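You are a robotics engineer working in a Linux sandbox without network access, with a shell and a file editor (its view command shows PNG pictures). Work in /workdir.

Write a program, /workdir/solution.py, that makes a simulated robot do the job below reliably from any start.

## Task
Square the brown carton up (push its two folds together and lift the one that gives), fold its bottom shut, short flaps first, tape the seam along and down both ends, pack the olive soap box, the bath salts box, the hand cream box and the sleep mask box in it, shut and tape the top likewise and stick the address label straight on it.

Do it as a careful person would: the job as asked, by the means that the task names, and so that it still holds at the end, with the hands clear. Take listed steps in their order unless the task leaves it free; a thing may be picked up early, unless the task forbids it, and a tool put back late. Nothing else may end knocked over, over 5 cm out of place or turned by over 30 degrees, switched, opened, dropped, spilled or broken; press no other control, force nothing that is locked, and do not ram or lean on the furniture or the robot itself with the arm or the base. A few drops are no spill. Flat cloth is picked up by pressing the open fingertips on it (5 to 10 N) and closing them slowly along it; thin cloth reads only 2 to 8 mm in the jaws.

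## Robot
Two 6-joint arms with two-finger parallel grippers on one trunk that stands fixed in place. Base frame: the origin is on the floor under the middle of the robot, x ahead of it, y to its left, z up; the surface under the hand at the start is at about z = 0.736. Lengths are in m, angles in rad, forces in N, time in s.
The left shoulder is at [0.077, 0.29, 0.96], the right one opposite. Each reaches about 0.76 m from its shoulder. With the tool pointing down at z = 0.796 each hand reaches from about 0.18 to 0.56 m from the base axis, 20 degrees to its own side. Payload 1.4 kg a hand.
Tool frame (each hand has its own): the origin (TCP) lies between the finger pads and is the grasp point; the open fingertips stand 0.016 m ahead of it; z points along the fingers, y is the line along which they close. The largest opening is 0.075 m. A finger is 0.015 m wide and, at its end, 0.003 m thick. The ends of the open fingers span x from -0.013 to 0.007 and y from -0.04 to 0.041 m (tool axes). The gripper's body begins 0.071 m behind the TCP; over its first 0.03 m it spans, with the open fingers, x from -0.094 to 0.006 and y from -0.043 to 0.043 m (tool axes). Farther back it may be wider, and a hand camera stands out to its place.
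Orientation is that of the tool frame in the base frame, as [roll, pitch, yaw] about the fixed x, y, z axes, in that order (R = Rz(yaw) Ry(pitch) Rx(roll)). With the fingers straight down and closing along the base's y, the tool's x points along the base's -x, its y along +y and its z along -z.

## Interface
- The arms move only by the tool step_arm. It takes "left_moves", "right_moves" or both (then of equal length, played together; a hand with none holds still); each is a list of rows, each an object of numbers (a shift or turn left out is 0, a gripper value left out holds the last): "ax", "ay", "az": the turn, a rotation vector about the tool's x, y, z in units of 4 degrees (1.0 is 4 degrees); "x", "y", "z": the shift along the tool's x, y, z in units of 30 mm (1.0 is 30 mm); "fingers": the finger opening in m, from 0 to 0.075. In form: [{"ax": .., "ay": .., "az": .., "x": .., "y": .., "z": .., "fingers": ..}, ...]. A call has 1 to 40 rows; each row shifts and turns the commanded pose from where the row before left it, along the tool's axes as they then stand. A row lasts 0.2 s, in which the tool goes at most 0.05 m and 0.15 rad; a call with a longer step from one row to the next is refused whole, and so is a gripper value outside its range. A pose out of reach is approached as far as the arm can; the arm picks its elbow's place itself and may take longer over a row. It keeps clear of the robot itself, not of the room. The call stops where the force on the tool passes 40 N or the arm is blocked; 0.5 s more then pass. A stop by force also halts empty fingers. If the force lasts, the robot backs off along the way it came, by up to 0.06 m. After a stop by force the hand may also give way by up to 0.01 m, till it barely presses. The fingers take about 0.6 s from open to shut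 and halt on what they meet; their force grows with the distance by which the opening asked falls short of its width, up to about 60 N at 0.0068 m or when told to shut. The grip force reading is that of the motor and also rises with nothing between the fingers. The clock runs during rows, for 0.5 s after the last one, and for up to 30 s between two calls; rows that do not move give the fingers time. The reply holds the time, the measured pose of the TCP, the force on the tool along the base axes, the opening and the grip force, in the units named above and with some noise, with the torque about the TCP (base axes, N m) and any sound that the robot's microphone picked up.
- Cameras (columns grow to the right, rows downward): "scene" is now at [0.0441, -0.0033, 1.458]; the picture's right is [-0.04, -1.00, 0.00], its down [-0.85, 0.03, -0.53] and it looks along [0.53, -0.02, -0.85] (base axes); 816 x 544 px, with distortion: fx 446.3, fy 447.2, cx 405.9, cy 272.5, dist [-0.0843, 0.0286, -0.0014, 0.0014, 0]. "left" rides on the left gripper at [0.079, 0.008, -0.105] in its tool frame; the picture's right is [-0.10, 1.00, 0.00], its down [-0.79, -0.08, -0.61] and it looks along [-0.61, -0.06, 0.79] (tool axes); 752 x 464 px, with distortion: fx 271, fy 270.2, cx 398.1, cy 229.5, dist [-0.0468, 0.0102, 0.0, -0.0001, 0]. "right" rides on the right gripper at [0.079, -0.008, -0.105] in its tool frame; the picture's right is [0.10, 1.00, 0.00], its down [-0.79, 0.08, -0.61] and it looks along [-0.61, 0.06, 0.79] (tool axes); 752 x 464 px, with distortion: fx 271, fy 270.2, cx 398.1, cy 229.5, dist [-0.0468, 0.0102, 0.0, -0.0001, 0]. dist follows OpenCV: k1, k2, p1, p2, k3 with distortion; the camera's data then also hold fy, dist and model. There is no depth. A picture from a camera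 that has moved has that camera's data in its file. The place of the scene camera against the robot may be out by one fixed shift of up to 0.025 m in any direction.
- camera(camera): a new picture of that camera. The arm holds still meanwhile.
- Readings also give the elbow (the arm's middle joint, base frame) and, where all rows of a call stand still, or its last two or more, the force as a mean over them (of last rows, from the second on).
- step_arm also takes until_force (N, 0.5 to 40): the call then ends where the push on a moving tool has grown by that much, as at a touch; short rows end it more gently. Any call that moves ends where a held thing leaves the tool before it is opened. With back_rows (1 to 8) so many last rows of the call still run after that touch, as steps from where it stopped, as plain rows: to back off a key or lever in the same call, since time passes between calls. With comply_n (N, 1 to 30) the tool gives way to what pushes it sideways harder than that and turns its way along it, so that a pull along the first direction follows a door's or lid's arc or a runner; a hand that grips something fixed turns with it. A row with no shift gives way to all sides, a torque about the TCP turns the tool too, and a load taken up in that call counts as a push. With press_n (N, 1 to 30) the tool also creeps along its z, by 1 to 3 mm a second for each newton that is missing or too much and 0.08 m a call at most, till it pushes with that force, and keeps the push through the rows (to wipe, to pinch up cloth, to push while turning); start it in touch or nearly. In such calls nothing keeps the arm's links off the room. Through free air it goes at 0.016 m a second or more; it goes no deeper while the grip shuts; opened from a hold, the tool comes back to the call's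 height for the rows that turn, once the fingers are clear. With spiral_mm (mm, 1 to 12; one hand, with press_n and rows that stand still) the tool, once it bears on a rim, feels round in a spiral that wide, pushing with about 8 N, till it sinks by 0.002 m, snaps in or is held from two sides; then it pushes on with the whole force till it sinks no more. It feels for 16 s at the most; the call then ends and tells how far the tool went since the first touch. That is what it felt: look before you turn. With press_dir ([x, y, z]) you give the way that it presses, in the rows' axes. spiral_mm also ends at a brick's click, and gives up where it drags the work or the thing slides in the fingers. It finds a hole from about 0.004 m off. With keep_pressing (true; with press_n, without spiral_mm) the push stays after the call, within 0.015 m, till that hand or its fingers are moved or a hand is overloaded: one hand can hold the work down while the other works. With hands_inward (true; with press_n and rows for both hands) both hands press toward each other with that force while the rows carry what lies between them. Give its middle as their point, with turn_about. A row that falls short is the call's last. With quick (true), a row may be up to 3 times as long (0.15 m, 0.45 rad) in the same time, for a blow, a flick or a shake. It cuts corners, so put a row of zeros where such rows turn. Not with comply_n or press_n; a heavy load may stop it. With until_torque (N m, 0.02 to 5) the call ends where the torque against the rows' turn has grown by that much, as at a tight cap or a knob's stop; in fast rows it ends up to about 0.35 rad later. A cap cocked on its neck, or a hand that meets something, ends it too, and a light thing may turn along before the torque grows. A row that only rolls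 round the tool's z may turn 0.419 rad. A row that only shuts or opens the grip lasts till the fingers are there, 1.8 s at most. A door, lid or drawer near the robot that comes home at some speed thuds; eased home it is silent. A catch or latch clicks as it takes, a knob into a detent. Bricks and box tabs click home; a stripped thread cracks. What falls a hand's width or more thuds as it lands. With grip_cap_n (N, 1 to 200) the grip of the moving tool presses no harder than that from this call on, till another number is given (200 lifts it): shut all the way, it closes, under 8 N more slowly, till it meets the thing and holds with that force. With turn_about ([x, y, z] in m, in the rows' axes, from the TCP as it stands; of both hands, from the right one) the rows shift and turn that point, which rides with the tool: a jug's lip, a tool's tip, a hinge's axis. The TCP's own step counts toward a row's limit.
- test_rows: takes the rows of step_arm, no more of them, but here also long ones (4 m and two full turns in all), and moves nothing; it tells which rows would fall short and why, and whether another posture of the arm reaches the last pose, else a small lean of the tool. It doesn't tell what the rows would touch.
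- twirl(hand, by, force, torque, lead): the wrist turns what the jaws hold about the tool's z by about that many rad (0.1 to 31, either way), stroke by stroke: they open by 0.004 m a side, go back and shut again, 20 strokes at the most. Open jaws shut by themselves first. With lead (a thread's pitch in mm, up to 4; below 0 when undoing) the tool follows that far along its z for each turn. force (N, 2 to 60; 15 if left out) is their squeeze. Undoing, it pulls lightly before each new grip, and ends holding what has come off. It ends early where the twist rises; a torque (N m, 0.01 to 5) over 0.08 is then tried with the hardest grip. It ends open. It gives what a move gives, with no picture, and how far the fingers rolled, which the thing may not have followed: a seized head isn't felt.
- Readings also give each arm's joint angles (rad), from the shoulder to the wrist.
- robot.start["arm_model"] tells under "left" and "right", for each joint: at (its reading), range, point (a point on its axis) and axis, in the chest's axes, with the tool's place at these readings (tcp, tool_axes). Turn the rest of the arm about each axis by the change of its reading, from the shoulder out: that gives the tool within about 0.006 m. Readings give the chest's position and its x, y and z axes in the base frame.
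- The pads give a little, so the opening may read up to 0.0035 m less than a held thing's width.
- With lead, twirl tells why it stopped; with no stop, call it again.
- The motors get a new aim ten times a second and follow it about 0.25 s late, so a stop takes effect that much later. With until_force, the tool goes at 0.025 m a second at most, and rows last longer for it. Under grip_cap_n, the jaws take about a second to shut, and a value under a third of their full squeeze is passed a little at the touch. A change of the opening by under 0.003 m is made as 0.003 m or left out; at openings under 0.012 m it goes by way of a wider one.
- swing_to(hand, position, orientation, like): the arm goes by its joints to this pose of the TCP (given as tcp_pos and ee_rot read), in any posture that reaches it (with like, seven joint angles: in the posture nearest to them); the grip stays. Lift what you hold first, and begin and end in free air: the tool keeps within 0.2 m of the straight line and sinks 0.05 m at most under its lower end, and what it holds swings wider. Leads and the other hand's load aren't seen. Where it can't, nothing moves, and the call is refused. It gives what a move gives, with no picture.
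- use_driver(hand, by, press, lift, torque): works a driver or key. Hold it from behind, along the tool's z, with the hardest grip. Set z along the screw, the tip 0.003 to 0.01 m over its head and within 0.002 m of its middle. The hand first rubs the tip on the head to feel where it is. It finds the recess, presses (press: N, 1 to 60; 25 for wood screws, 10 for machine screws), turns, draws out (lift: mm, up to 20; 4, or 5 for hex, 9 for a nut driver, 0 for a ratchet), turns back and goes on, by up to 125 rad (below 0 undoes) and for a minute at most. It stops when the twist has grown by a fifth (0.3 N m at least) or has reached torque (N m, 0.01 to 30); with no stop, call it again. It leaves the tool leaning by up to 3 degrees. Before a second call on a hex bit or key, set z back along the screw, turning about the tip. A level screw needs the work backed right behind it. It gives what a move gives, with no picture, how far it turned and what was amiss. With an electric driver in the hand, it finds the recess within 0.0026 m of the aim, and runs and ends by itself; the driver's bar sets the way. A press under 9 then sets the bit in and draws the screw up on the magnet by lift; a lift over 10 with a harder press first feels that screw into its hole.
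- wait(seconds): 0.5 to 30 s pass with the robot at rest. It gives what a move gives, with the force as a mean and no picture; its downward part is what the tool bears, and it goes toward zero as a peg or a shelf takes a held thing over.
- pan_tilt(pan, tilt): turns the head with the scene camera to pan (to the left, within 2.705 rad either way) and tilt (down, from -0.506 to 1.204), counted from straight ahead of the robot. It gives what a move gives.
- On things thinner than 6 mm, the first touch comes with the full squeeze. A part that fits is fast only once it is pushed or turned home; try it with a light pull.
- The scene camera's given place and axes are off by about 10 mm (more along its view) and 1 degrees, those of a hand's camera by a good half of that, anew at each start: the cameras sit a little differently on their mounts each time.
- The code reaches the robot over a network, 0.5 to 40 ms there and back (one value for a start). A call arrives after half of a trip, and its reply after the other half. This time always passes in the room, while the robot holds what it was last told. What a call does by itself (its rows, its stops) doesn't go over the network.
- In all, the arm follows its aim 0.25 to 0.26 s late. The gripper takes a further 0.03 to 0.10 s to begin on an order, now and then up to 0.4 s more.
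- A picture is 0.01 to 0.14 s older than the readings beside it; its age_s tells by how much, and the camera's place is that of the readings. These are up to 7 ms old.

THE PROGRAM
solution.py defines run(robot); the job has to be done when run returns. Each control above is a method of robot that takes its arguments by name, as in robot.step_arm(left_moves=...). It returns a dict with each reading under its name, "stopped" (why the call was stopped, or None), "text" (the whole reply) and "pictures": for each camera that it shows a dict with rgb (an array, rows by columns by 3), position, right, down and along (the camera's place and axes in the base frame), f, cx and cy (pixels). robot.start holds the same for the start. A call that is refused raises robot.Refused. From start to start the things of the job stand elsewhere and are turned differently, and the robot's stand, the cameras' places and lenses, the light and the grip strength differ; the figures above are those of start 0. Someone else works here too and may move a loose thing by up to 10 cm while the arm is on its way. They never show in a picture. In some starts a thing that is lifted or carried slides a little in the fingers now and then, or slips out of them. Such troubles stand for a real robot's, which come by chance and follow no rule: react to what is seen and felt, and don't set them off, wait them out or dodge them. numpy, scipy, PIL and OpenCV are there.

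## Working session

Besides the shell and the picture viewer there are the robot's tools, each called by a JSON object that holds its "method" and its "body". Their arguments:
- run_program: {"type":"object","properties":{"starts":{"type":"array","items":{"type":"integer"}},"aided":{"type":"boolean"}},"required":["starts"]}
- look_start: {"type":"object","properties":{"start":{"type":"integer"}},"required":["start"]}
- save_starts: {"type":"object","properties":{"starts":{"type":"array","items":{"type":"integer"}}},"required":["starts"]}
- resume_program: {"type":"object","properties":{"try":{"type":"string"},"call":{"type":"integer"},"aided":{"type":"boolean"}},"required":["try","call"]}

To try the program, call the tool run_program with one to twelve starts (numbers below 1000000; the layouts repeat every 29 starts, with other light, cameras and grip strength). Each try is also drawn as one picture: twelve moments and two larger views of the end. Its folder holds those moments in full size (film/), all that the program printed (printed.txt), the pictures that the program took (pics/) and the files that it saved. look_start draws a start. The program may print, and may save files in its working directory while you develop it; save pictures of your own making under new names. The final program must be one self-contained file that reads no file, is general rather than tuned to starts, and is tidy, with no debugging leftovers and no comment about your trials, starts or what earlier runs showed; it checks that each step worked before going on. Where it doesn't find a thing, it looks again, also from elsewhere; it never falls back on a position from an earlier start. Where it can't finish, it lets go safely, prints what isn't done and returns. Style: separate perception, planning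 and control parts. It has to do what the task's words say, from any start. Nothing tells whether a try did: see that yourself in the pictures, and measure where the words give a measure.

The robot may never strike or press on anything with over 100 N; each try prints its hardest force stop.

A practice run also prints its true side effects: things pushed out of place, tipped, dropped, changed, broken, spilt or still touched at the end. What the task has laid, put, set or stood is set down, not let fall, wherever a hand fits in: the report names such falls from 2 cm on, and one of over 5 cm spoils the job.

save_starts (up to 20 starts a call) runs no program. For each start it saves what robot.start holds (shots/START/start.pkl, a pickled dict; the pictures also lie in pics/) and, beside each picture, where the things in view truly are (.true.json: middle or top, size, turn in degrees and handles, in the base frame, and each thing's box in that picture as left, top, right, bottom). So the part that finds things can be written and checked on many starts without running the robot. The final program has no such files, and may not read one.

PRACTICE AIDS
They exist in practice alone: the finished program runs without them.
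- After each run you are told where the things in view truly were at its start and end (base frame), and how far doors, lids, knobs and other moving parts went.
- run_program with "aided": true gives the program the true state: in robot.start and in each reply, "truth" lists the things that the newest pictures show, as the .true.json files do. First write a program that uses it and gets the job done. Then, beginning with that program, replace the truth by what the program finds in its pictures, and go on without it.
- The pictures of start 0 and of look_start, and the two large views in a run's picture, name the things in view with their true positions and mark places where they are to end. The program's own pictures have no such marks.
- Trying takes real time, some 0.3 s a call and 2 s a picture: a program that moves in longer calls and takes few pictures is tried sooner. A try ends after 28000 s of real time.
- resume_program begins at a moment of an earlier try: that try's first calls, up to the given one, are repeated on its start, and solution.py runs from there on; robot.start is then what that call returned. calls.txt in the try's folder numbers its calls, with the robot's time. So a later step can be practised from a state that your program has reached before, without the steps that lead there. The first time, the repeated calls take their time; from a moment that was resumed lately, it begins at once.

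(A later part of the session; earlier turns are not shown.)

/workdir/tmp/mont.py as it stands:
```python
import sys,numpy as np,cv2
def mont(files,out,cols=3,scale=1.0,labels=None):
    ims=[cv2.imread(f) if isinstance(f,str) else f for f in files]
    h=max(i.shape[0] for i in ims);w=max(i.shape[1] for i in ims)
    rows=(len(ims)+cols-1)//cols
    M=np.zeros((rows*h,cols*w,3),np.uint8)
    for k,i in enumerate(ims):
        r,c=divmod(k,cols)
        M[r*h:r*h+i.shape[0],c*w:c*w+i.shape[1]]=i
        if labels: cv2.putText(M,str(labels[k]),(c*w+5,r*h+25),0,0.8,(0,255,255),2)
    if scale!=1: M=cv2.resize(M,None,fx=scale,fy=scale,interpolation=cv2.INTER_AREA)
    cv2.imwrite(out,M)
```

```bash
cd /workdir && ls && wc -l src/*.py dev/*.py && ls runs
```

```text
dev
pics
runs
shots
solution.py
src
start0
tmp
  237 src/00_base.py
  227 src/10_control.py
  182 src/20_calib.py
    3 dev/build.py
  119 dev/dev.py
   13 dev/dry.py
   82 dev/flatfit.py
   34 dev/ident.py
  149 dev/lib.py
   16 dev/v.py
   22 dev/view.py
   11 dev/vis.py
 1095 total
003_start0
004_start0
005_start0
006_start0
007_start0
007_start7
008_start14
009_start14
010_start14
011_start14
012_start14
013_start14
014_start14
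015_start14
016_start14
017_start14
018_start14
019_start14
020_start14
021_start14
```

```bash
cd /workdir && cat src/00_base.py src/10_control.py
```

```text
"""Make up a flat carton, pack four boxes in it, tape it and label it, with two arms.

The parts, in order: geometry and the robot's model, control, perception, planning, the job.
Poses are (position, rotation matrix) in the base frame; lengths are in m and angles in rad.
"""
import itertools

import cv2
import numpy as np
from scipy.optimize import least_squares, minimize
from scipy.spatial.transform import Rotation

# ======================================================================================
# Geometry
# ======================================================================================

rad, deg, norm = np.radians, np.degrees, np.linalg.norm
X, Y, UP = np.eye(3)


def vec(*values):
    return np.array(values, float)


def unit(v):
    return np.asarray(v, float) / norm(v)


def level(v):
    """The horizontal direction of a vector."""
    return unit([v[0], v[1], 0.0])


def cross(a, b):
    return vec(a[1] * b[2] - a[2] * b[1], a[2] * b[0] - a[0] * b[2], a[0] * b[1] - a[1] * b[0])


def heading(v):
    return np.arctan2(v[1], v[0])


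def wrap(angle, period=2 * np.pi):
    return (angle + period / 2) % period - period / 2


def rot_x(a):
    c, s = np.cos(a), np.sin(a)
    return np.array([[1, 0, 0], [0, c, -s], [0, s, c]])


def rot_y(a):
    c, s = np.cos(a), np.sin(a)
    return np.array([[c, 0, s], [0, 1, 0], [-s, 0, c]])


def rot_z(a):
    c, s = np.cos(a), np.sin(a)
    return np.array([[c, -s, 0], [s, c, 0], [0, 0, 1]])


def turn(v):
    """The rotation matrix of a rotation vector."""
    return cv2.Rodrigues(np.asarray(v, float))[0]


def turn_of(R):
    """The rotation vector of a rotation matrix."""
    return Rotation.from_matrix(R).as_rotvec()


def compose(a, b):
    return a[0] + a[1] @ b[0], a[1] @ b[1]


def invert(a):
    return -a[1].T @ a[0], a[1].T


def place(pose, points):
    """Points given in a pose's frame, in the outer frame."""
    return pose[0] + np.asarray(points, float) @ pose[1].T


def local(pose, points):
    """Points given in the outer frame, in a pose's frame."""
    return (np.asarray(points, float) - pose[0]) @ pose[1]


def shifted(pose, by):
    return (pose[0] + by,) + pose[1:]


def swung(pose, pivot, rotation):
    """The pose turned about a point by a rotation vector."""
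    Q = turn(rotation)
    return pivot + Q @ (pose[0] - pivot), Q @ pose[1]


def pushing(pose, force):
    """A pose in which the tool also pushes with a force."""
    return pose[0], pose[1], np.asarray(force, float)


def push_of(pose):
    return pose[2] if len(pose) > 2 else np.zeros(3)


def blend(a, b, t):
    return a[0] + (b[0] - a[0]) * t, a[1] @ turn(turn_of(a[1].T @ b[1]) * t), push_of(a) + (push_of(b) - push_of(a)) * t


def apart(a, b):
    """Distance and angle between two poses."""
    return norm(a[0] - b[0]), np.arccos(np.clip((np.sum(a[1] * b[1]) - 1) / 2, -1, 1))


# ======================================================================================
# The robot's model
# ======================================================================================

HANDS = ("left", "right")
SIDE = {"left": 1, "right": -1}
OTHER = {"left": "right", "right": "left"}
DOWN = np.diag([-1.0, 1.0, -1.0])
OPEN = 0.075
TIP = vec(0.0, 0.0, 0.016)                    # end of the fingers, tool frame
JOINT_MIN = vec(-2.58, -1.535, 0.035, -1.535, 0.035, -2.059)
JOINT_MAX = vec(2.58, 2.059, 3.054, 1.535, 3.106, 2.059)
UPPER_ARM, FOREARM, WRIST_LINK = 0.264, vec(0.245, 0.0, 0.06), 0.074
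WRIST_TO_TCP = vec(0.044, 0.0, 0.1663)
STIFFNESS = vec(80.0, 80.0, 80.0, 10.0, 10.0, 10.0)   # of the motors, N m per rad
FLEX = vec(1.2, 1.2, 1.2, 9.0, 8.0, 8.0) * 1e-3   # sag that the motors miss, rad per N m of the arm's weight
GIVE = 0.5 * FLEX                                 # the same for loads on the tool


class Arm:
    """The links of one arm, with its shoulder shifted from the nominal place."""

    def __init__(self, hand, shift=(0.0, 0.0, 0.0)):
        self.side = SIDE[hand]
        self.shoulder = vec(0.06, 0.3 * self.side, 0.96) + shift

    def chain(self, q):
        """Tool pose, and a point and the axis of each joint."""
        s = self.side
        R1 = rot_z(-s * q[0])
        p2 = self.shoulder + 0.02 * R1[:, 0]
        p3 = p2 + R1 @ vec(np.sin(q[1]), 0, np.cos(q[1])) * UPPER_ARM
        p4 = p3 + R1 @ rot_y(q[1] + q[2] - np.pi / 2) @ FOREARM
        R4 = R1 @ rot_y(q[1] + q[2] + q[3] - np.pi)
        p5 = p4 - WRIST_LINK * R4[:, 2]
        R5 = R4 @ rot_x(s * (q[4] - np.pi / 2))
        R = R5 @ rot_z(s * q[5]) @ DOWN
        points = np.array([self.shoulder, p2, p3, p4, p5, p5])
        axes = np.array([-s * UP, R1[:, 1], R1[:, 1], R1[:, 1], s * R4[:, 0], s * R5[:, 2]])
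        return (p5 + R @ WRIST_TO_TCP, R), points, axes

    def forward(self, q):
        return self.chain(q)[0]

    def inverse(self, pose):
        """Joint angles for a tool pose, and by how far the arm is too short (it is stretched then)."""
        s = self.side
        w = pose[0] - pose[1] @ WRIST_TO_TCP - self.shoulder
        yaw = heading(w)
        R = rot_z(-yaw) @ pose[1]
        pitch = np.arctan2(R[0, 2], R[2, 2])
        r = np.hypot(w[0], w[1]) - 0.02 - WRIST_LINK * np.sin(pitch)
        z = w[2] - WRIST_LINK * np.cos(pitch)
        fore, d = norm(FOREARM), max(np.hypot(r, z), 1e-6)
        c = (d * d + UPPER_ARM ** 2 - fore ** 2) / (2 * d * UPPER_ARM)
        q2 = np.arctan2(r, z) - np.arccos(min(max(c, -1), 1))
        q3 = np.arctan2(r - UPPER_ARM * np.sin(q2), z - UPPER_ARM * np.cos(q2)) + np.arctan2(FOREARM[2], FOREARM[0]) - q2
        M = rot_y(pitch - np.pi).T @ R @ DOWN
        q = vec(-s * yaw, q2, q3 % (2 * np.pi), wrap(pitch - q2 - q3),
                np.pi / 2 + s * np.arctan2(-M[1, 2], M[2, 2]), s * np.arctan2(-M[0, 1], M[0, 0]))
        return q, d - UPPER_ARM - fore

    def joints(self, pose):
        return self.inverse(pose)[0]

    def jacobian(self, q, at):
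        """How a point of the tool moves with each joint, 3 by 6."""
        pose, points, axes = self.chain(q)
        return np.cross(axes, place(pose, at) - points).T

    def gravity_torques(self, q):
        (_, R), points, axes = self.chain(q)
        p2, p3, p4, p5 = points[1:5]
        centres = np.array([p2, (p2 + p3) / 2, (p3 + p4) / 2, 0.3 * p4 + 0.7 * p5, p5 + 0.03 * R[:, 2], p5 + 0.085 * R[:, 2]])
        weights = 9.81 * vec(0.0, 1.24, 0.85, 0.46, 0.35, 0.51)
        arms = np.cumsum((weights[:, None] * centres)[::-1], 0)[::-1] - np.cumsum(weights[::-1])[::-1, None] * points
        return arms[:, 0] * axes[:, 1] - arms[:, 1] * axes[:, 0]


NOMINAL = {hand: Arm(hand) for hand in HANDS}


class TrueArm(Arm):
    """An arm as it really is: its joints are off from their readings and give under its weight."""

    def __init__(self, hand, shift=(0.0, 0.0, 0.0), offset=(0.0,) * 6):
        super().__init__(hand, shift)
        self.offset = np.array(offset)

    def from_reading(self, q):
        return q + self.offset + FLEX * self.gravity_torques(q)

    def to_reading(self, q):
        return q - self.offset - FLEX * self.gravity_torques(q)

    def slack(self, pose):
        """How far inside the arm's reach a pose is, in rad of the tightest joint; below 0 is outside."""
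        q, short = self.inverse(pose)
        q = q - self.offset
        return min((q - JOINT_MIN).min(), (JOINT_MAX - q).min(), -12.0 * (short + 0.002))


def tool(yaw=0.0, pitch=0.0, roll=0.0):
    """Tool rotation from degrees: pitch 0 points down and 90 level, toward the heading yaw."""
    return rot_z(rad(yaw)) @ rot_y(-rad(pitch)) @ DOWN @ rot_z(rad(roll))


def pointing(z, y):
    """The tool rotation with the fingers along z that closes as nearly along y as it can."""
    z = unit(z)
    x = unit(cross(y, z))
    return np.column_stack([x, cross(z, x), z])


def holding(point, R, at=TIP):
    """The tool pose with rotation R that brings its own point `at` to a point."""
    return np.asarray(point, float) - R @ at, R


class Unfinished(Exception):
    """A step cannot be done; the text says which."""


# ======================================================================================
# Control: moving the arms and taking pictures
# ======================================================================================

class View:
    """A picture with its camera."""

    def __init__(self, name, picture, q, give, widths):
        self.name, self.q, self.give, self.widths, self.rgb = name, q, give, widths, picture["rgb"]
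        self.told = (np.array(picture["position"], float),
                     Rotation.from_matrix(np.column_stack([picture[k] for k in ("right", "down", "along")])).as_matrix())
        self.pose, self.hands, self.joints = self.told, {}, {}
        self.focal = vec(picture["f"], picture.get("fy", picture["f"]))
        self.centre = vec(picture["cx"], picture["cy"])
        self.dist = np.array(picture.get("dist", np.zeros(5)), float)

    def _distortion(self, x, y):
        k1, k2, p1, p2, k3 = self.dist
        r = np.minimum(x * x + y * y, 4.0)
        return 1 + r * (k1 + r * (k2 + r * k3)), 2 * p1 * x * y + p2 * (r + 2 * x * x), p1 * (r + 2 * y * y) + 2 * p2 * x * y

    def project(self, points, pose=None):
        P = local(pose or self.pose, points)
        depth = np.maximum(P[..., 2], 1e-3)
        x, y = P[..., 0] / depth, P[..., 1] / depth
        gain, dx, dy = self._distortion(x, y)
        return np.stack([x * gain + dx, y * gain + dy], -1) * self.focal + self.centre

    def rays(self, pixels):
        xd, yd = np.moveaxis((np.asarray(pixels, float) - self.centre) / self.focal, -1, 0)
        x, y = xd, yd
        for _ in range(10):
            gain, dx, dy = self._distortion(x, y)
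            x, y = (xd - dx) / gain, (yd - dy) / gain
        return np.stack([x, y, np.ones_like(x)], -1) @ self.pose[1].T

    def at_height(self, pixels, z):
        rays = self.rays(pixels)
        return self.pose[0] + rays * (z - self.pose[0][2]) / rays[..., 2:]


class Rig:
    """The robot, moved in true poses: makes up for the readings' errors, friction, loads and pushes."""

    ROW_SHIFT, ROW_TURN = 0.044, 0.135

    def __init__(self, robot):
        self.robot, self.reading = robot, robot.start
        self.arm = {hand: TrueArm(hand) for hand in HANDS}
        self.mount = {name: np.zeros(6) for name in HANDS + ("scene",)}
        self.home = {hand: self.read_joints(hand) for hand in HANDS}
        self.sent = {hand: self.read_pose(hand) for hand in HANDS}
        self.aim = {hand: self.pose(hand) for hand in HANDS}
        self.lead = {hand: np.zeros(6) for hand in HANDS}
        self.trim = {hand: np.zeros(6) for hand in HANDS}
        self.load = {hand: (0.0, TIP) for hand in HANDS}
        self.point = {hand: TIP for hand in HANDS}

    def call(self, name, **arguments):
        reply = getattr(self.robot, name)(**arguments)
        if "left_tcp_pos" in reply:
            self.reading = reply
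        return reply

    def read_pose(self, hand):
        return (np.array(self.reading[hand + "_tcp_pos"]),
                Rotation.from_euler("xyz", self.reading[hand + "_ee_rot"]).as_matrix())

    def read_joints(self, hand):
        coarse = np.array(self.reading[hand + "_joint angles"])[[0, 1, 3, 4, 5, 6]]
        fine = NOMINAL[hand].joints(self.read_pose(hand))
        return fine if np.abs(fine - coarse).max() < 0.02 else coarse

    def torques(self, hand):
        """What loads the motors, from how far they are off their commands."""
        return STIFFNESS * np.clip(self.read_joints(hand) - NOMINAL[hand].joints(self.sent[hand]), -0.4, 0.4)

    def joints(self, hand):
        return self.arm[hand].from_reading(self.read_joints(hand)) + GIVE * self.torques(hand)

    def pose(self, hand):
        return self.arm[hand].forward(self.joints(hand))

    def width(self, hand):
        return self.reading[hand + "_grip_width"]

    def where(self, hand):
        """The place of the hand's working point."""
        return place(self.pose(hand), self.point[hand])

    def lag(self, hand):
        """Where the working point is, less where it was aimed."""
        return self.where(hand) - place(self.aim[hand], self.point[hand])

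    def push(self, hand):
        """The force that the working point exerts, from the motors' loads."""
        arm, q, (weight, centre) = self.arm[hand], self.joints(hand), self.load[hand]
        torques = -self.torques(hand) - STIFFNESS * self.lead[hand] - arm.jacobian(q, centre).T @ (weight * UP)
        trust = 1 / vec(0.4, 0.6, 0.5, 0.07, 0.07, 0.07)
        return np.linalg.lstsq(arm.jacobian(q, self.point[hand]).T * trust[:, None], torques * trust, rcond=None)[0]

    def look(self, name="scene"):
        picture = self.call("camera", camera=name)["pictures"][name]
        view = View(name, picture, {hand: self.read_joints(hand) for hand in HANDS},
                    {hand: GIVE * self.torques(hand) for hand in HANDS}, {hand: self.width(hand) for hand in HANDS})
        self.correct(view)
        return view

    def correct(self, view, hands=HANDS):
        """Give a view the true poses of its camera and of the hands."""
        for hand in hands:
            view.joints[hand] = self.arm[hand].from_reading(view.q[hand]) + view.give[hand]
            view.hands[hand] = self.arm[hand].forward(view.joints[hand])
        mount = self.mount[view.name]
        view.pose = compose(view.told, (mount[:3], turn(mount[3:])))
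        if view.name != "scene":
            view.pose = compose(view.hands[view.name], compose(invert(NOMINAL[view.name].forward(view.q[view.name])), view.pose))

    def turn_head(self, pan, tilt):
        self.call("pan_tilt", pan=float(pan), tilt=float(tilt))

    def wait(self, seconds):
        self.call("wait", seconds=float(seconds))

    def _commands(self, hand, poses):
        """What to command for these true poses, with the lead that overcomes each joint's friction."""
        arm, (weight, centre) = self.arm[hand], self.load[hand]
        before, lead, commands, leads = arm.joints(self.aim[hand]), self.lead[hand], [], []
        for pose in poses:
            q = arm.joints(pose)
            friction = vec(0.005, 0.006, 0.009, 0.009, 0.007, 0.006)
            friction[1] += 0.0011 * abs(arm.gravity_torques(q)[1])
            lead = np.clip(lead + 3.0 * (q - before), -friction, friction)
            torques = arm.jacobian(q, centre).T @ (weight * UP) + arm.jacobian(q, self.point[hand]).T @ push_of(pose)
            wanted = arm.to_reading(q) + lead + self.trim[hand] + torques * (1 / STIFFNESS + GIVE)
            wanted[2] = max(wanted[2], 0.3)
            commands.append(NOMINAL[hand].forward(np.clip(wanted, JOINT_MIN + 0.003, JOINT_MAX - 0.003)))
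            leads.append(lead)
            before = q
        return commands, leads

    def anchor(self, hand):
        """Make the robot's commanded pose known again, where the hand now is."""
        self.aim[hand], self.lead[hand], self.trim[hand] = self.pose(hand), np.zeros(6), np.zeros(6)
        command = self._commands(hand, [self.aim[hand]])[0][0]
        try:
            self.call("swing_to", hand=hand, position=command[0].tolist(), like=self.reading[hand + "_joint angles"],
                      orientation=Rotation.from_matrix(command[1]).as_euler("xyz").tolist())
            self.sent[hand] = command
        except self.robot.Refused:
            self.sent[hand] = self.read_pose(hand)

    def follow(self, paths, fingers=None, hold=0):
        """Play a pose per row for each hand named. False if the robot stopped on the way."""
        count = max(len(path) for path in paths.values()) + hold
        paths = {hand: list(path) + [path[-1]] * (count - len(path)) for hand, path in paths.items()}
        plans = {hand: self._commands(hand, path) for hand, path in paths.items()}
        steps = []
        for i in range(count):
            ends = {hand: (plan[0][i - 1] if i else self.sent[hand], plan[0][i]) for hand, plan in plans.items()}
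            parts = int(max(np.max(np.divide(apart(*pair), (0.049, 0.147))) for pair in ends.values())) + 1
            steps += [(i, {hand: blend(*pair, (k + 1) / parts) for hand, pair in ends.items()}) for k in range(parts)]
        for first in range(0, len(steps), 40):
            moves = {hand + "_moves": [] for hand in paths}
            for i, step in steps[first:first + 40]:
                for hand, command in step.items():
                    shift, R = compose(invert(self.sent[hand]), command)
                    row = dict(zip(("x", "y", "z", "ax", "ay", "az"), np.r_[shift / 0.03, deg(turn_of(R)) / 4].tolist()))
                    if fingers and hand in fingers:
                        row["fingers"] = float(np.clip(fingers[hand], 0.0, OPEN))
                    moves[hand + "_moves"].append(row)
                    self.sent[hand], self.aim[hand], self.lead[hand] = command, paths[hand][i], plans[hand][1][i]
            reply = self.call("step_arm", **moves)
            if reply["stopped"] or "out of reach" in reply["text"]:
                for hand in paths:
                    self.sent[hand] = self.read_pose(hand)
                    self.anchor(hand)
                return False
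        return True

    def move(self, step=0.03, fingers=None, hold=0, **ways):
        """Move each hand named in straight lines through its poses, the hands in step with each other."""
        ways = {hand: way if isinstance(way, list) else [way] for hand, way in ways.items()}
        legs = max(len(way) for way in ways.values())
        ways = {hand: [self.aim[hand]] + way + [way[-1]] * (legs - len(way)) for hand, way in ways.items()}
        limit = (min(step, self.ROW_SHIFT), min(5 * step, self.ROW_TURN))
        paths = {hand: [] for hand in ways}
        for i in range(legs):
            rows = 1 + int(max(max(*np.divide(apart(way[i], way[i + 1]), limit), norm(push_of(way[i]) - push_of(way[i + 1])) / 3)
                               for way in ways.values()))
            for hand, way in ways.items():
                paths[hand] += [blend(way[i], way[i + 1], (k + 1) / rows) for k in range(rows)]
        return self.follow(paths, fingers, hold)

    def sweep(self, step=0.04, fingers=None, **ways):
        """Like move, but evenly in the joints: for long ways through free air."""
        poses = {}
        for hand, way in ways.items():
            arm = self.arm[hand]
            stops = [arm.joints(pose) for pose in [self.aim[hand]] + (way if isinstance(way, list) else [way])]
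            poses[hand] = [arm.forward(a + (b - a) * t) for a, b in zip(stops, stops[1:])
                           for t in np.linspace(0, 1, 2 + int(np.abs(b - a).max() / 0.02))[1:]]
        limit = (min(step, self.ROW_SHIFT), min(5 * step, self.ROW_TURN))
        paths = {}
        for hand, dense in poses.items():
            paths[hand], last = [], self.aim[hand]
            for pose, following in zip(dense, dense[1:] + [None]):
                if following is None or np.max(np.divide(apart(last, following), limit)) > 1:
                    paths[hand].append(pose)
                    last = pose
        return self.follow(paths, fingers)

    def grip(self, rows=4, **openings):
        return self.follow({hand: [self.aim[hand]] * rows for hand in openings}, openings)

    def settle(self, *hands, rounds=2, within=0.0015):
        """In free air: trim the commands until the hands are where they are aimed."""
        for _ in range(rounds):
            off = [hand for hand in hands if norm(self.lag(hand)) > within or apart(self.pose(hand), self.aim[hand])[1] > 0.012]
            if not off:
                return
            for hand in off:
                error = self.arm[hand].joints(self.aim[hand]) - self.joints(hand)
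                self.trim[hand] = np.clip(self.trim[hand] + error, -0.25, 0.25)
            self.follow({hand: [self.aim[hand]] for hand in off})
```

```bash
cd /workdir && cat src/20_calib.py; cat dev/dev.py; cat dev/mk.sh; cat solution.py
```

```text
# ======================================================================================
# Perception: the carton's measures, the flat carton, and the robot's own errors
# ======================================================================================

LONG, SHORT, BOARD = 0.22, 0.16, 0.004        # the carton's inner length and width, its board
FLAP = 0.081
LONG_HINGE, SHORT_HINGE = 0.0505, 0.0465      # from the middle of the walls to the flaps' creases
INSET = 0.003                                 # of a flap's side from its wall's corner


def sample(image, pixels):
    """An image's values at pixels of any shape."""
    flat = np.clip(np.reshape(pixels, (-1, 2)), -10, 1e4).astype(np.float32)
    padded = np.zeros((-(-len(flat) // 1024) * 1024, 2), np.float32)
    padded[:len(flat)] = flat
    values = cv2.remap(image, padded.reshape(-1, 1024, 2), None, cv2.INTER_LINEAR, borderValue=0)
    return values.reshape((-1,) + image.shape[2:])[:len(flat)].reshape(np.shape(pixels)[:-1] + image.shape[2:])


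def log_colours(view, blur=0.7):
    return np.log(cv2.GaussianBlur(view.rgb.astype(np.float32), (0, 0), blur) + 6)


def likeness(colours, colour, hue=0.09, light=0.35):
    """1 where log colours are like a colour, falling to 0; differences in brightness count less."""
    difference = colours - np.float32(colour)
    brightness = difference.mean(-1)
    tint = norm(difference - brightness[..., None], axis=-1)
    return np.exp(-0.5 * ((tint / hue) ** 2 + (brightness / light) ** 2)).astype(np.float32)


def unhidden(view):
    """1 where a picture shows the room and not the camera's own gripper."""
    mask = np.ones(view.rgb.shape[:2], np.float32)
    if view.name != "scene":
        pose, width = view.hands[view.name], view.widths[view.name]
        body = [(x, y, z) for x in (-0.09, 0.004) for y in (-0.05, 0.05) for z in (-0.09, -0.066)]
        parts = [body] + [[(x, s * (width / 2 + y), z) for x, y, z in (
            (0.012, -0.005, 0.022), (0.012, 0.011, 0.022), (0.0, 0.042, -0.06), (0.0, -0.005, -0.07),
            (-0.08, -0.005, -0.07), (-0.015, -0.005, 0.016))] for s in (-1, 1)]
        for part in parts:
            corners = np.clip(view.project(place(pose, part)), -2000, 2000).astype(np.int32)
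            cv2.fillConvexPoly(mask, cv2.convexHull(corners), 0)
    mask[:3] = mask[-3:] = mask[:, :3] = mask[:, -3:] = 0
    return mask


def nudged(pose, x):
    """A pose shifted by x[:3] and turned on the spot by x[3:]."""
    return pose[0] + x[:3], turn(x[3:6]) @ pose[1]


def flat_outline():
    """Points on the outline of the flat carton's upper face and in its slits, their normals, and which are slits."""
    half, slit = (LONG + SHORT) / 2, (SHORT - LONG) / 2
    short, long = SHORT_HINGE + FLAP, LONG_HINGE + FLAP
    lines = [((-half, -0.046), (-half, 0.046), -X, False), ((half, -0.05), (half, 0.05), X, False)]
    for s in (-1, 1):
        lines += [((INSET - half, s * short), (slit - INSET, s * short), s * Y, False),
                  ((slit + INSET, s * long), (half - INSET, s * long), s * Y, False),
                  ((INSET - half, s * 0.05), (INSET - half, s * short), -X, False),
                  ((half - INSET, s * 0.054), (half - INSET, s * long), X, False),
                  ((slit, s * 0.055), (slit, s * 0.122), X, True)]
    points, normals, slits = [], [], []
    for a, b, normal, is_slit in lines:
        count = int(norm(np.subtract(a, b)) / 0.008)
        for x, y in np.linspace(a, b, 2 * count + 1)[1::2]:
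            points.append((x, y, np.interp(x, (-half, slit), (0.008, 0.0136))))
            normals.append(normal)
            slits.append(is_slit)
    return np.array(points), np.array(normals), np.array(slits)


def across(view, points, along, pose=None):
    """Pixels of points on lines, and the unit normals of those lines in the picture."""
    pixels = view.project(points, pose)
    tangent = view.project(points + 0.002 * along, pose) - pixels
    tangent /= np.maximum(norm(tangent, axis=1), 1e-9)[:, None]
    return pixels, np.column_stack([-tangent[:, 1], tangent[:, 0]])


def sight_flat_carton(view, carton, reaches=(50, 50, 35, 20, 10, 5, 3, 3)):
    """The camera's pose in the flat carton's frame and its weights, from the carton's outline; None if unclear."""
    points, normals, slits = flat_outline()
    colours, visible = log_colours(view, 0.6), unhidden(view)
    smooth = cv2.GaussianBlur(view.rgb.astype(np.float32), (0, 0), 0.5)
    start = compose(invert(carton), view.pose)
    inside = view.project([(x, y, 0.013) for x in np.arange(-0.14, 0.15, 0.02) for y in np.arange(-0.08, 0.09, 0.02)], start)
    board = sample(colours, inside)[sample(visible, inside) > 0.99]
    board = board[board[:, 0] - board[:, 2] > 0.2]
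    if len(board) < 10:
        return None
    alike = likeness(colours, np.median(board, 0))
    x = np.zeros(6)
    for reach in reaches:
        pose = nudged(start, x)
        pixels, n = across(view, points, np.cross(normals, UP), pose)
        n *= np.sign(np.sum(n * (view.project(points + 0.002 * normals, pose) - pixels), 1))[:, None]
        coarse = reach > 5
        pitch, k = (1.0 if coarse else 0.25), 6
        offsets = np.arange(-reach - k * pitch, reach + k * pitch + 0.01, pitch)
        lines = pixels[:, None] + n[:, None] * offsets[:, None]
        shown, profile = sample(visible, lines) > 0.99, sample(smooth, lines)
        inner = sample(alike, lines) if coarse else -norm(profile - profile[:, :4].mean(1, keepdims=True), axis=2) / 40
        sums, j = np.cumsum(np.pad(inner, ((0, 0), (1, 0))), 1), np.arange(k, len(offsets) - k)
        score = (sums[:, j] - sums[:, j - k] - sums[:, j + k + 1] + sums[:, j + 1]) / k
        grey = profile[slits].mean(2)
        score[slits] = 0 if coarse else (grey[:, j - k] + grey[:, j + k] - 2 * grey[:, j]) / 60
        score *= shown[:, j - k] & shown[:, j] & shown[:, j + k]
        best = score.argmax(1)
        good = (score.max(1) > 0.3) & (coarse | ((best > 0) & (best < len(j) - 1)))
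        if good.sum() < 30:
            return None
        found, sigma = (pixels + n * offsets[j[best]][:, None])[good], max(reach / 8, 0.4)

        def misses(x):
            return np.sum((view.project(points[good], nudged(start, x)) - found) * n[good], 1)

        fit = least_squares(lambda x: np.r_[misses(x) / sigma, x / np.repeat([0.04, 0.12], 3)], x, loss="cauchy", x_scale=0.01)
        x = fit.x
    close = np.abs(misses(x)) < 1
    if close.sum() < 60:
        return None
    J = fit.jac[:len(close)][close]
    covariance = 4 * np.linalg.inv(J.T @ J + 1e-3 * np.eye(6)) + np.diag(np.repeat([0.0006, 0.002], 3) ** 2)
    return nudged(start, x), np.linalg.inv(np.linalg.cholesky(covariance))


def fingertip_model(width):
    return np.array([(0.004, s * (width / 2 + 0.002), 0.016) for s in (-1, 1)])


def find_fingertips(views):
    """Pixels of the two open fingertips, from pictures of one hand camera with changing backgrounds."""
    view = views[0]
    pose = NOMINAL[view.name].forward(view.q[view.name])
    colours = np.array([log_colours(v, 0.6) for v in views])
    tips = []
    for tip in fingertip_model(view.widths[view.name]):
        root = view.project(place(pose, tip * vec(-2.0, 1.15, -1.25)), view.told).astype(int)
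        x0, y0 = view.project(place(pose, tip), view.told).astype(int) - (35, 40)
        own = np.median(colours[:, root[1] - 3:root[1] + 4, root[0] - 3:root[0] + 4], axis=(1, 2))
        finger = np.mean([likeness(c[y0:y0 + 85, x0:x0 + 70], o, 0.1, 0.4) for c, o in zip(colours, own)], 0)
        floor, peak = np.median(finger[:10]), np.percentile(finger[-15:], 90)
        _, labels = cv2.connectedComponents(np.uint8(finger > (floor + peak) / 2))
        label = np.bincount(labels[-1], minlength=2)[1:].argmax() + 1
        rows, columns = np.nonzero(labels == label)
        if not len(rows) or rows.min() < 3 or np.sum(rows == rows.min() + 2) > 12:
            return None
        tips.append((columns[rows <= rows.min() + 2].mean() + x0, rows.min() + y0 - 0.5))
    return np.array(tips)


def calibrate(rig, carton, sightings, tips):
    """Fit the robot's errors and the flat carton's pose to sightings of the carton and of the fingertips."""
    per_arm = np.r_[rad([0.4, 0.4, 0.4, 2.5, 2.0, 2.5]), 0.003, 0.005, 0.002, 0.005, 0.005, 0.007, rad([0.5] * 3)]
    spread = np.r_[per_arm, per_arm, [0.012] * 3, rad([1.2] * 3), 0.03, 0.03, 0.02, 0.1]

    def adopt(x):
        for hand, errors in zip(HANDS, (x[:15], x[15:30])):
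            arm, home = TrueArm(hand, offset=errors[:6]), rig.home[hand]
            at_home = NOMINAL[hand].forward(home)[0] - arm.forward(arm.from_reading(home))[0]
            rig.arm[hand], rig.mount[hand] = TrueArm(hand, at_home + errors[6:9], errors[:6]), errors[9:]
        rig.mount["scene"] = x[30:36]
        return carton[0] + x[36:39], rot_z(x[39]) @ carton[1]

    def misses(z):
        frame = invert(adopt(z * spread))
        parts = [z]
        for view, (seen, weights) in sightings:
            rig.correct(view, [] if view.name == "scene" else [view.name])
            p, R = compose(frame, view.pose)
            parts.append(weights @ np.r_[p - seen[0], turn_of(R @ seen[1].T)])
        for view, pixels in tips:
            rig.correct(view, [] if view.name == "scene" else [view.name])
            parts.append((view.project(place(view.hands[view.name], fingertip_model(view.widths[view.name]))) - pixels).ravel() / 1.2)
        return np.concatenate(parts)

    fit = least_squares(misses, np.zeros(len(spread)), loss="soft_l1", f_scale=1.5, max_nfev=15)
    return adopt(fit.x * spread), np.sqrt(np.mean(fit.fun[len(spread):] ** 2))
"dev helpers: all of src plus logging, truth, snapshots"
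import sys,pickle,os,glob,types
sys.path.insert(0,'/workdir/dev');sys.path.insert(0,'/workdir/tmp')
_m=types.ModuleType('sol');sys.modules['sol']=_m
for _f in sorted(glob.glob('/workdir/src/*.py')): exec(compile(open(_f).read(),_f,'exec'),_m.__dict__)
from sol import *
import sol
from mont import mont
np.set_printoptions(precision=4,suppress=True,linewidth=190)
class Spy:
    def __init__(s,robot): s.robot=robot;s.start=robot.start;s.Refused=robot.Refused;s.n=0;s.T={};s.now={};s.note(robot.start)
    def note(s,r):
        s.now={t['name']:t for t in r.get('truth') or []};s.T.update(s.now)
    def __getattr__(s,name):
        def f(**kw):
            s.n+=1;r=getattr(s.robot,name)(**kw);s.note(r)
            ex=[l for l in r['text'].split('\n') if not l.startswith(('t:','left_','right_','chest','head','taken')) and 'joints allow' not in l]
            if ex: print('  #%d'%s.n,' | '.join(ex)[:300])
            return r
        return f
_look=Rig.look
def look(s,name='scene'):
    v=_look(s,name);v.truth=dict(s.robot.now);v.n=s.robot.n;v.aim=dict(s.aim)
    d=dict(v.__dict__);pickle.dump(d,open('view_%04d.pkl'%s.robot.n,'wb'));return v
Rig.look=look
def show(rig,*hands,tag=''):
    print('#%d %s'%(rig.robot.n,tag),' | '.join('%s %s lag%s a%s P%s w%.1f'%(h[0],np.round(rig.where(h),3),np.round(rig.lag(h)*1000).astype(int),np.round(deg(turn_of(rig.pose(h)[1]@rig.aim[h][1].T))).astype(int),np.round(rig.push(h)).astype(int),rig.width(h)*1000) for h in hands or HANDS))
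def state(rig,cam='scene',extra=()):
    T=rig.look(cam).truth if cam else rig.robot.now
    c=T.get('brown carton',{})
    print('   #%d CARTON'%rig.robot.n,c.get('centre'),c.get('yaw'),c.get('tilt'),' '.join('%s=%g'%(''.join(w[0] for w in k.split()[2:]),v['now']) for k,v in sorted(T.items()) if 'now' in v and abs(v['now'])>.5),*[(k,T[k]['centre'],T[k]['yaw'],T[k]['tilt']) for k in extra if k in T])
    return T
def snap(rig,name,obj=None):
    r=rig.robot;rig.robot=None;rd=rig.reading;rig.reading={k:v for k,v in rd.items() if k!='pictures'}
    pickle.dump((rig,obj,r.n,r.T),open('snap_%s.pkl'%name,'wb'));rig.robot=r;print('SNAP',name,'call',r.n)
def rundir(run): return glob.glob('/workdir/runs/%s*'%run)[0]
def restore(robot,run,name):
    rig,obj,n,T=pickle.load(open(rundir(run)+'/snap_%s.pkl'%name,'rb'));rig.robot=robot;robot.n=n;rig.__dict__.setdefault('load',{h:(0.,TIP) for h in HANDS});rig.__dict__.setdefault('point',{h:TIP for h in HANDS});robot.T={**T,**robot.T};return rig,obj
def loadview(f):
    v=View.__new__(View);v.__dict__.update(pickle.load(open(f,'rb')));return v
def views(run): return [loadview(f) for f in sorted(glob.glob(rundir(run)+'/view_*.pkl'))]
def view(run,n): return loadview(rundir(run)+'/view_%04d.pkl'%n)
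def bgr(v,g=.75): return (255*(v.rgb[:,:,::-1]/255.)**g).astype(np.uint8).copy()
def out(im): cv2.imwrite('/workdir/tmp/m0.png',im)
def true_flat(T):
    c=T['brown carton inside'];R=rot_z(rad(c['yaw']));p=np.array(c['top'])+R@[.08,.0443,0];p[2]=c['top'][2]-.084;return p,R
def calib_poses(hand,C,n=8):
    rng=np.random.default_rng(1);Q=[];s=SIDE[hand]
    cp0=vec(.079,.008*s,-.105);z=vec(-.61,-.06*s,.79);dn=vec(-.79,0,-.61)
    while len(Q)<120:
        p=vec(rng.uniform(.27,.55),rng.uniform(-.6,.3),rng.uniform(.93,1.06));R=tool(rng.uniform(-130,130),rng.uniform(-10,60),rng.uniform(-70,70))
        cp=p+R@cp0;v=R.T@(C-cp)
        if cp[2]<.92 or cp[0]<.22 or v@z<.1 or abs(v[1]/(v@z))>.4 or not -.5<(v@dn)/(v@z)<-.2 or not .27<norm(v)<.5 or TrueArm(hand).slack((p,R))<.12: continue
        Q.append(NOMINAL[hand].joints((p,R)))
    Q=np.array(Q);pick=[0]
    while len(pick)<n: pick.append(int(np.min([norm(Q-Q[k],axis=1) for k in pick],0).argmax()))
    return [Q[k] for k in pick]
PARK={'left':(vec(.22,.47,1.0),tool(25,10)),'right':(vec(.2,-.6,1.0),tool(-35,10))}
def do_calib(rig,carton):
    rig.sweep(**PARK);rig.turn_head(-.15,1.0);V=[rig.look()];tips=[]
    for h in HANDS:
        Q=calib_poses(h,carton[0]);q0=rig.joints(h);W=[]
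        while Q:
            q0=Q.pop(int(np.argmin([np.abs(q-q0).sum() for q in Q])));rig.sweep(**{h:NOMINAL[h].forward(q0)});W.append(rig.look(h))
        rig.sweep(**{h:PARK[h]});V+=W;t=find_fingertips(W);print('tips',t)
        if t is not None: tips.append((W[0],t))
    for reaches in [(50,50,35,20,10,5,3,3),(10,5,3,3)]:
        S=[(v,sight_flat_carton(v,carton,reaches)) for v in V];S=[s for s in S if s[1]]
        carton,rms=calibrate(rig,carton,S,tips);print(len(S),'of',len(V),'rms',rms,carton[0],deg(heading(carton[1][:,0])))
        for v in V: rig.correct(v)
    for h in HANDS: rig.aim[h]=rig.pose(h);print(h,np.round(deg(rig.arm[h].offset),1),np.round((rig.arm[h].shoulder-NOMINAL[h].shoulder)*1000),np.round(rig.mount[h]*1000))
    return carton
def tpose(t):
    return vec(*t['centre']),rot_z(rad(t['yaw']))
def chk(rig,**kw):
    for h,P in kw.items():
        for p in (P if isinstance(P,list) else [P]):
            s=rig.arm[h].slack(p)
            if s<0: print('!! slack',h,round(s,2),np.round(p[0],3),np.round(deg(rig.arm[h].joints(p))))
def go(rig,step=.03,fingers=None,hold=0,**kw):
    chk(rig,**kw);return rig.move(step=step,fingers=fingers,hold=hold,**kw)
def sw(rig,**kw):
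    chk(rig,**kw);return rig.sweep(**kw)
def look_pose(rig,hand,target,eye,free=.3):
    "tool pose that puts the hand camera at eye and target in the free upper half of the picture; best slack over rolls"
    s=SIDE[hand];cp=vec(.079,.008*s,-.105);z=unit(vec(-.61,-.06*s,.79)-free*vec(-.79,0,-.61));d=unit(np.subtract(target,eye))
    ax=cross(z,d);R0=turn(unit(ax)*np.arctan2(norm(ax),z@d))
    P=[(np.array(eye)-turn(d*a)@R0@cp,turn(d*a)@R0) for a in rad(np.arange(0,360,10))]
    return max(P,key=lambda p:min(rig.arm[hand].slack(p),.3)-.1*p[1][2,0])
ROLLER=vec(.141,-.05,0)
def gun_at(roller,travel,elev):
    a=rad(elev);U=-(np.cos(a)*travel+np.sin(a)*UP);V=-np.sin(a)*travel+np.cos(a)*UP;R=np.column_stack([U,V,cross(U,V)])
    return np.asarray(roller)-R@ROLLER,R
def gunerr(rig,TG):
    g=rig.robot.now.get('red tape gun')
    if g:
        G=compose(rig.pose('right'),invert(TG));c=local(G,g['centre']);h=local(G,g['handles'][0]);d=c-h
        print('   gun centre err mm',np.round(c*1000,1),'turn W,V',np.round(deg([np.arctan2(d[1],d[0])-np.arctan2(.018,.0934),np.arctan2(d[2],d[0])]),1))
_call=Rig.call
def call(s,name,**kw):
    r=_call(s,name,**kw)
    if name in('step_arm','wait','swing_to'):
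        with open('log.pkl','ab') as f: pickle.dump(dict(n=s.robot.n,sent=dict(s.sent),q={h:s.read_joints(h) for h in HANDS},F={h:np.r_[s.reading[h+'_ft_force'],s.reading[h+'_moment']] for h in HANDS},stopped=r['stopped'] or 'out of reach' in r['text']),f)
    return r
Rig.call=call
def logs(run):
    L=[]
    with open(rundir(run)+'/log.pkl','rb') as f:
        while True:
            try: L.append(pickle.load(f))
            except EOFError: return L

def regun(rig,TG):
    "gun-in-hand from truth (roll about U assumed 0)"
    g=rig.robot.now.get('red tape gun')
    if not g: return TG
    G=compose(rig.pose('right'),invert(TG));c=local(G,g['centre']);h=local(G,g['handles'][0]);d=c-h
    E=(c,rot_y(-np.arctan2(d[2],d[0])));TG=compose(invert(E),TG)
    rig.load['right']=(4.3,local(TG,(.026,0,-.01)));rig.point['right']=local(TG,ROLLER);return TG
#!/bin/bash
{ echo "import sys; sys.path.insert(0,'/workdir/dev')"; echo "from dev import *"; cat; cat <<'X'
def run(robot):
    try: exp(Spy(robot))
    finally: robot.pan_tilt(pan=2.6,tilt=-0.5)
X
} > /workdir/solution.py
import sys; sys.path.insert(0,'/workdir/dev')
from dev import *
def exp(robot):
    rig,F=restore(robot,'010','cal')
    for h in HANDS: rig.anchor(h)
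    lean=lambda d,a:-UP*np.cos(rad(a))+d*np.sin(rad(a))
    for i,(la,lb) in enumerate([(3,-3),(12,6),(20,14)]):
        if i: F=(true_flat(robot.T)[0]+vec(-.002,-.003,0),true_flat(robot.T)[1])
        ex,ey=F[1][:,0],F[1][:,1]
        RL=pointing(lean(ex,la),-ex);RR=pointing(lean(-ex,lb),-ex)
        L0=holding(place(F,(-.202,0,.001)),RL);R0=holding(place(F,(.202,0,.001)),RR)
        sw(rig,left=shifted(L0,UP*.06),right=shifted(R0,UP*.06),) ;rig.grip(left=0.0,right=0.0)
        go(rig,left=shifted(L0,UP*.02),right=shifted(R0,UP*.02));rig.settle(*HANDS)
        go(rig,left=pushing(L0,-UP*1),right=pushing(R0,-UP*1),step=.006)
        L=shifted(L0,ex*.008);R=shifted(R0,-ex*.008)
        go(rig,left=pushing(L,-UP*4+ex*8),right=pushing(R,-ex*8),step=.004);show(rig);state(rig)
        R=shifted(R,UP*.02)
        for f in (10,15,20,25,30):
            go(rig,left=pushing(L,-UP*5+ex*f),right=pushing(R,-ex*f-UP*f*.06),step=.004);show(rig,tag=f);T=state(rig,None)
            if T.get('brown carton left wall',{}).get('now',0)>4: break
        rig.look('left');rig.look('right')
        if T.get('brown carton left wall',{}).get('now',0)>4:
            snap(rig,'popped',F);return
        go(rig,left=pushing(L,-UP*4+ex*8),right=pushing(shifted(R,-UP*.02),-ex*8),step=.004)
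        go(rig,left=[L0,shifted(L0,UP*.06)],right=[R0,shifted(R0,UP*.06)],step=.01);state(rig)
def run(robot):
    try: exp(Spy(robot))
    finally: robot.pan_tilt(pan=2.6,tilt=-0.5)
```

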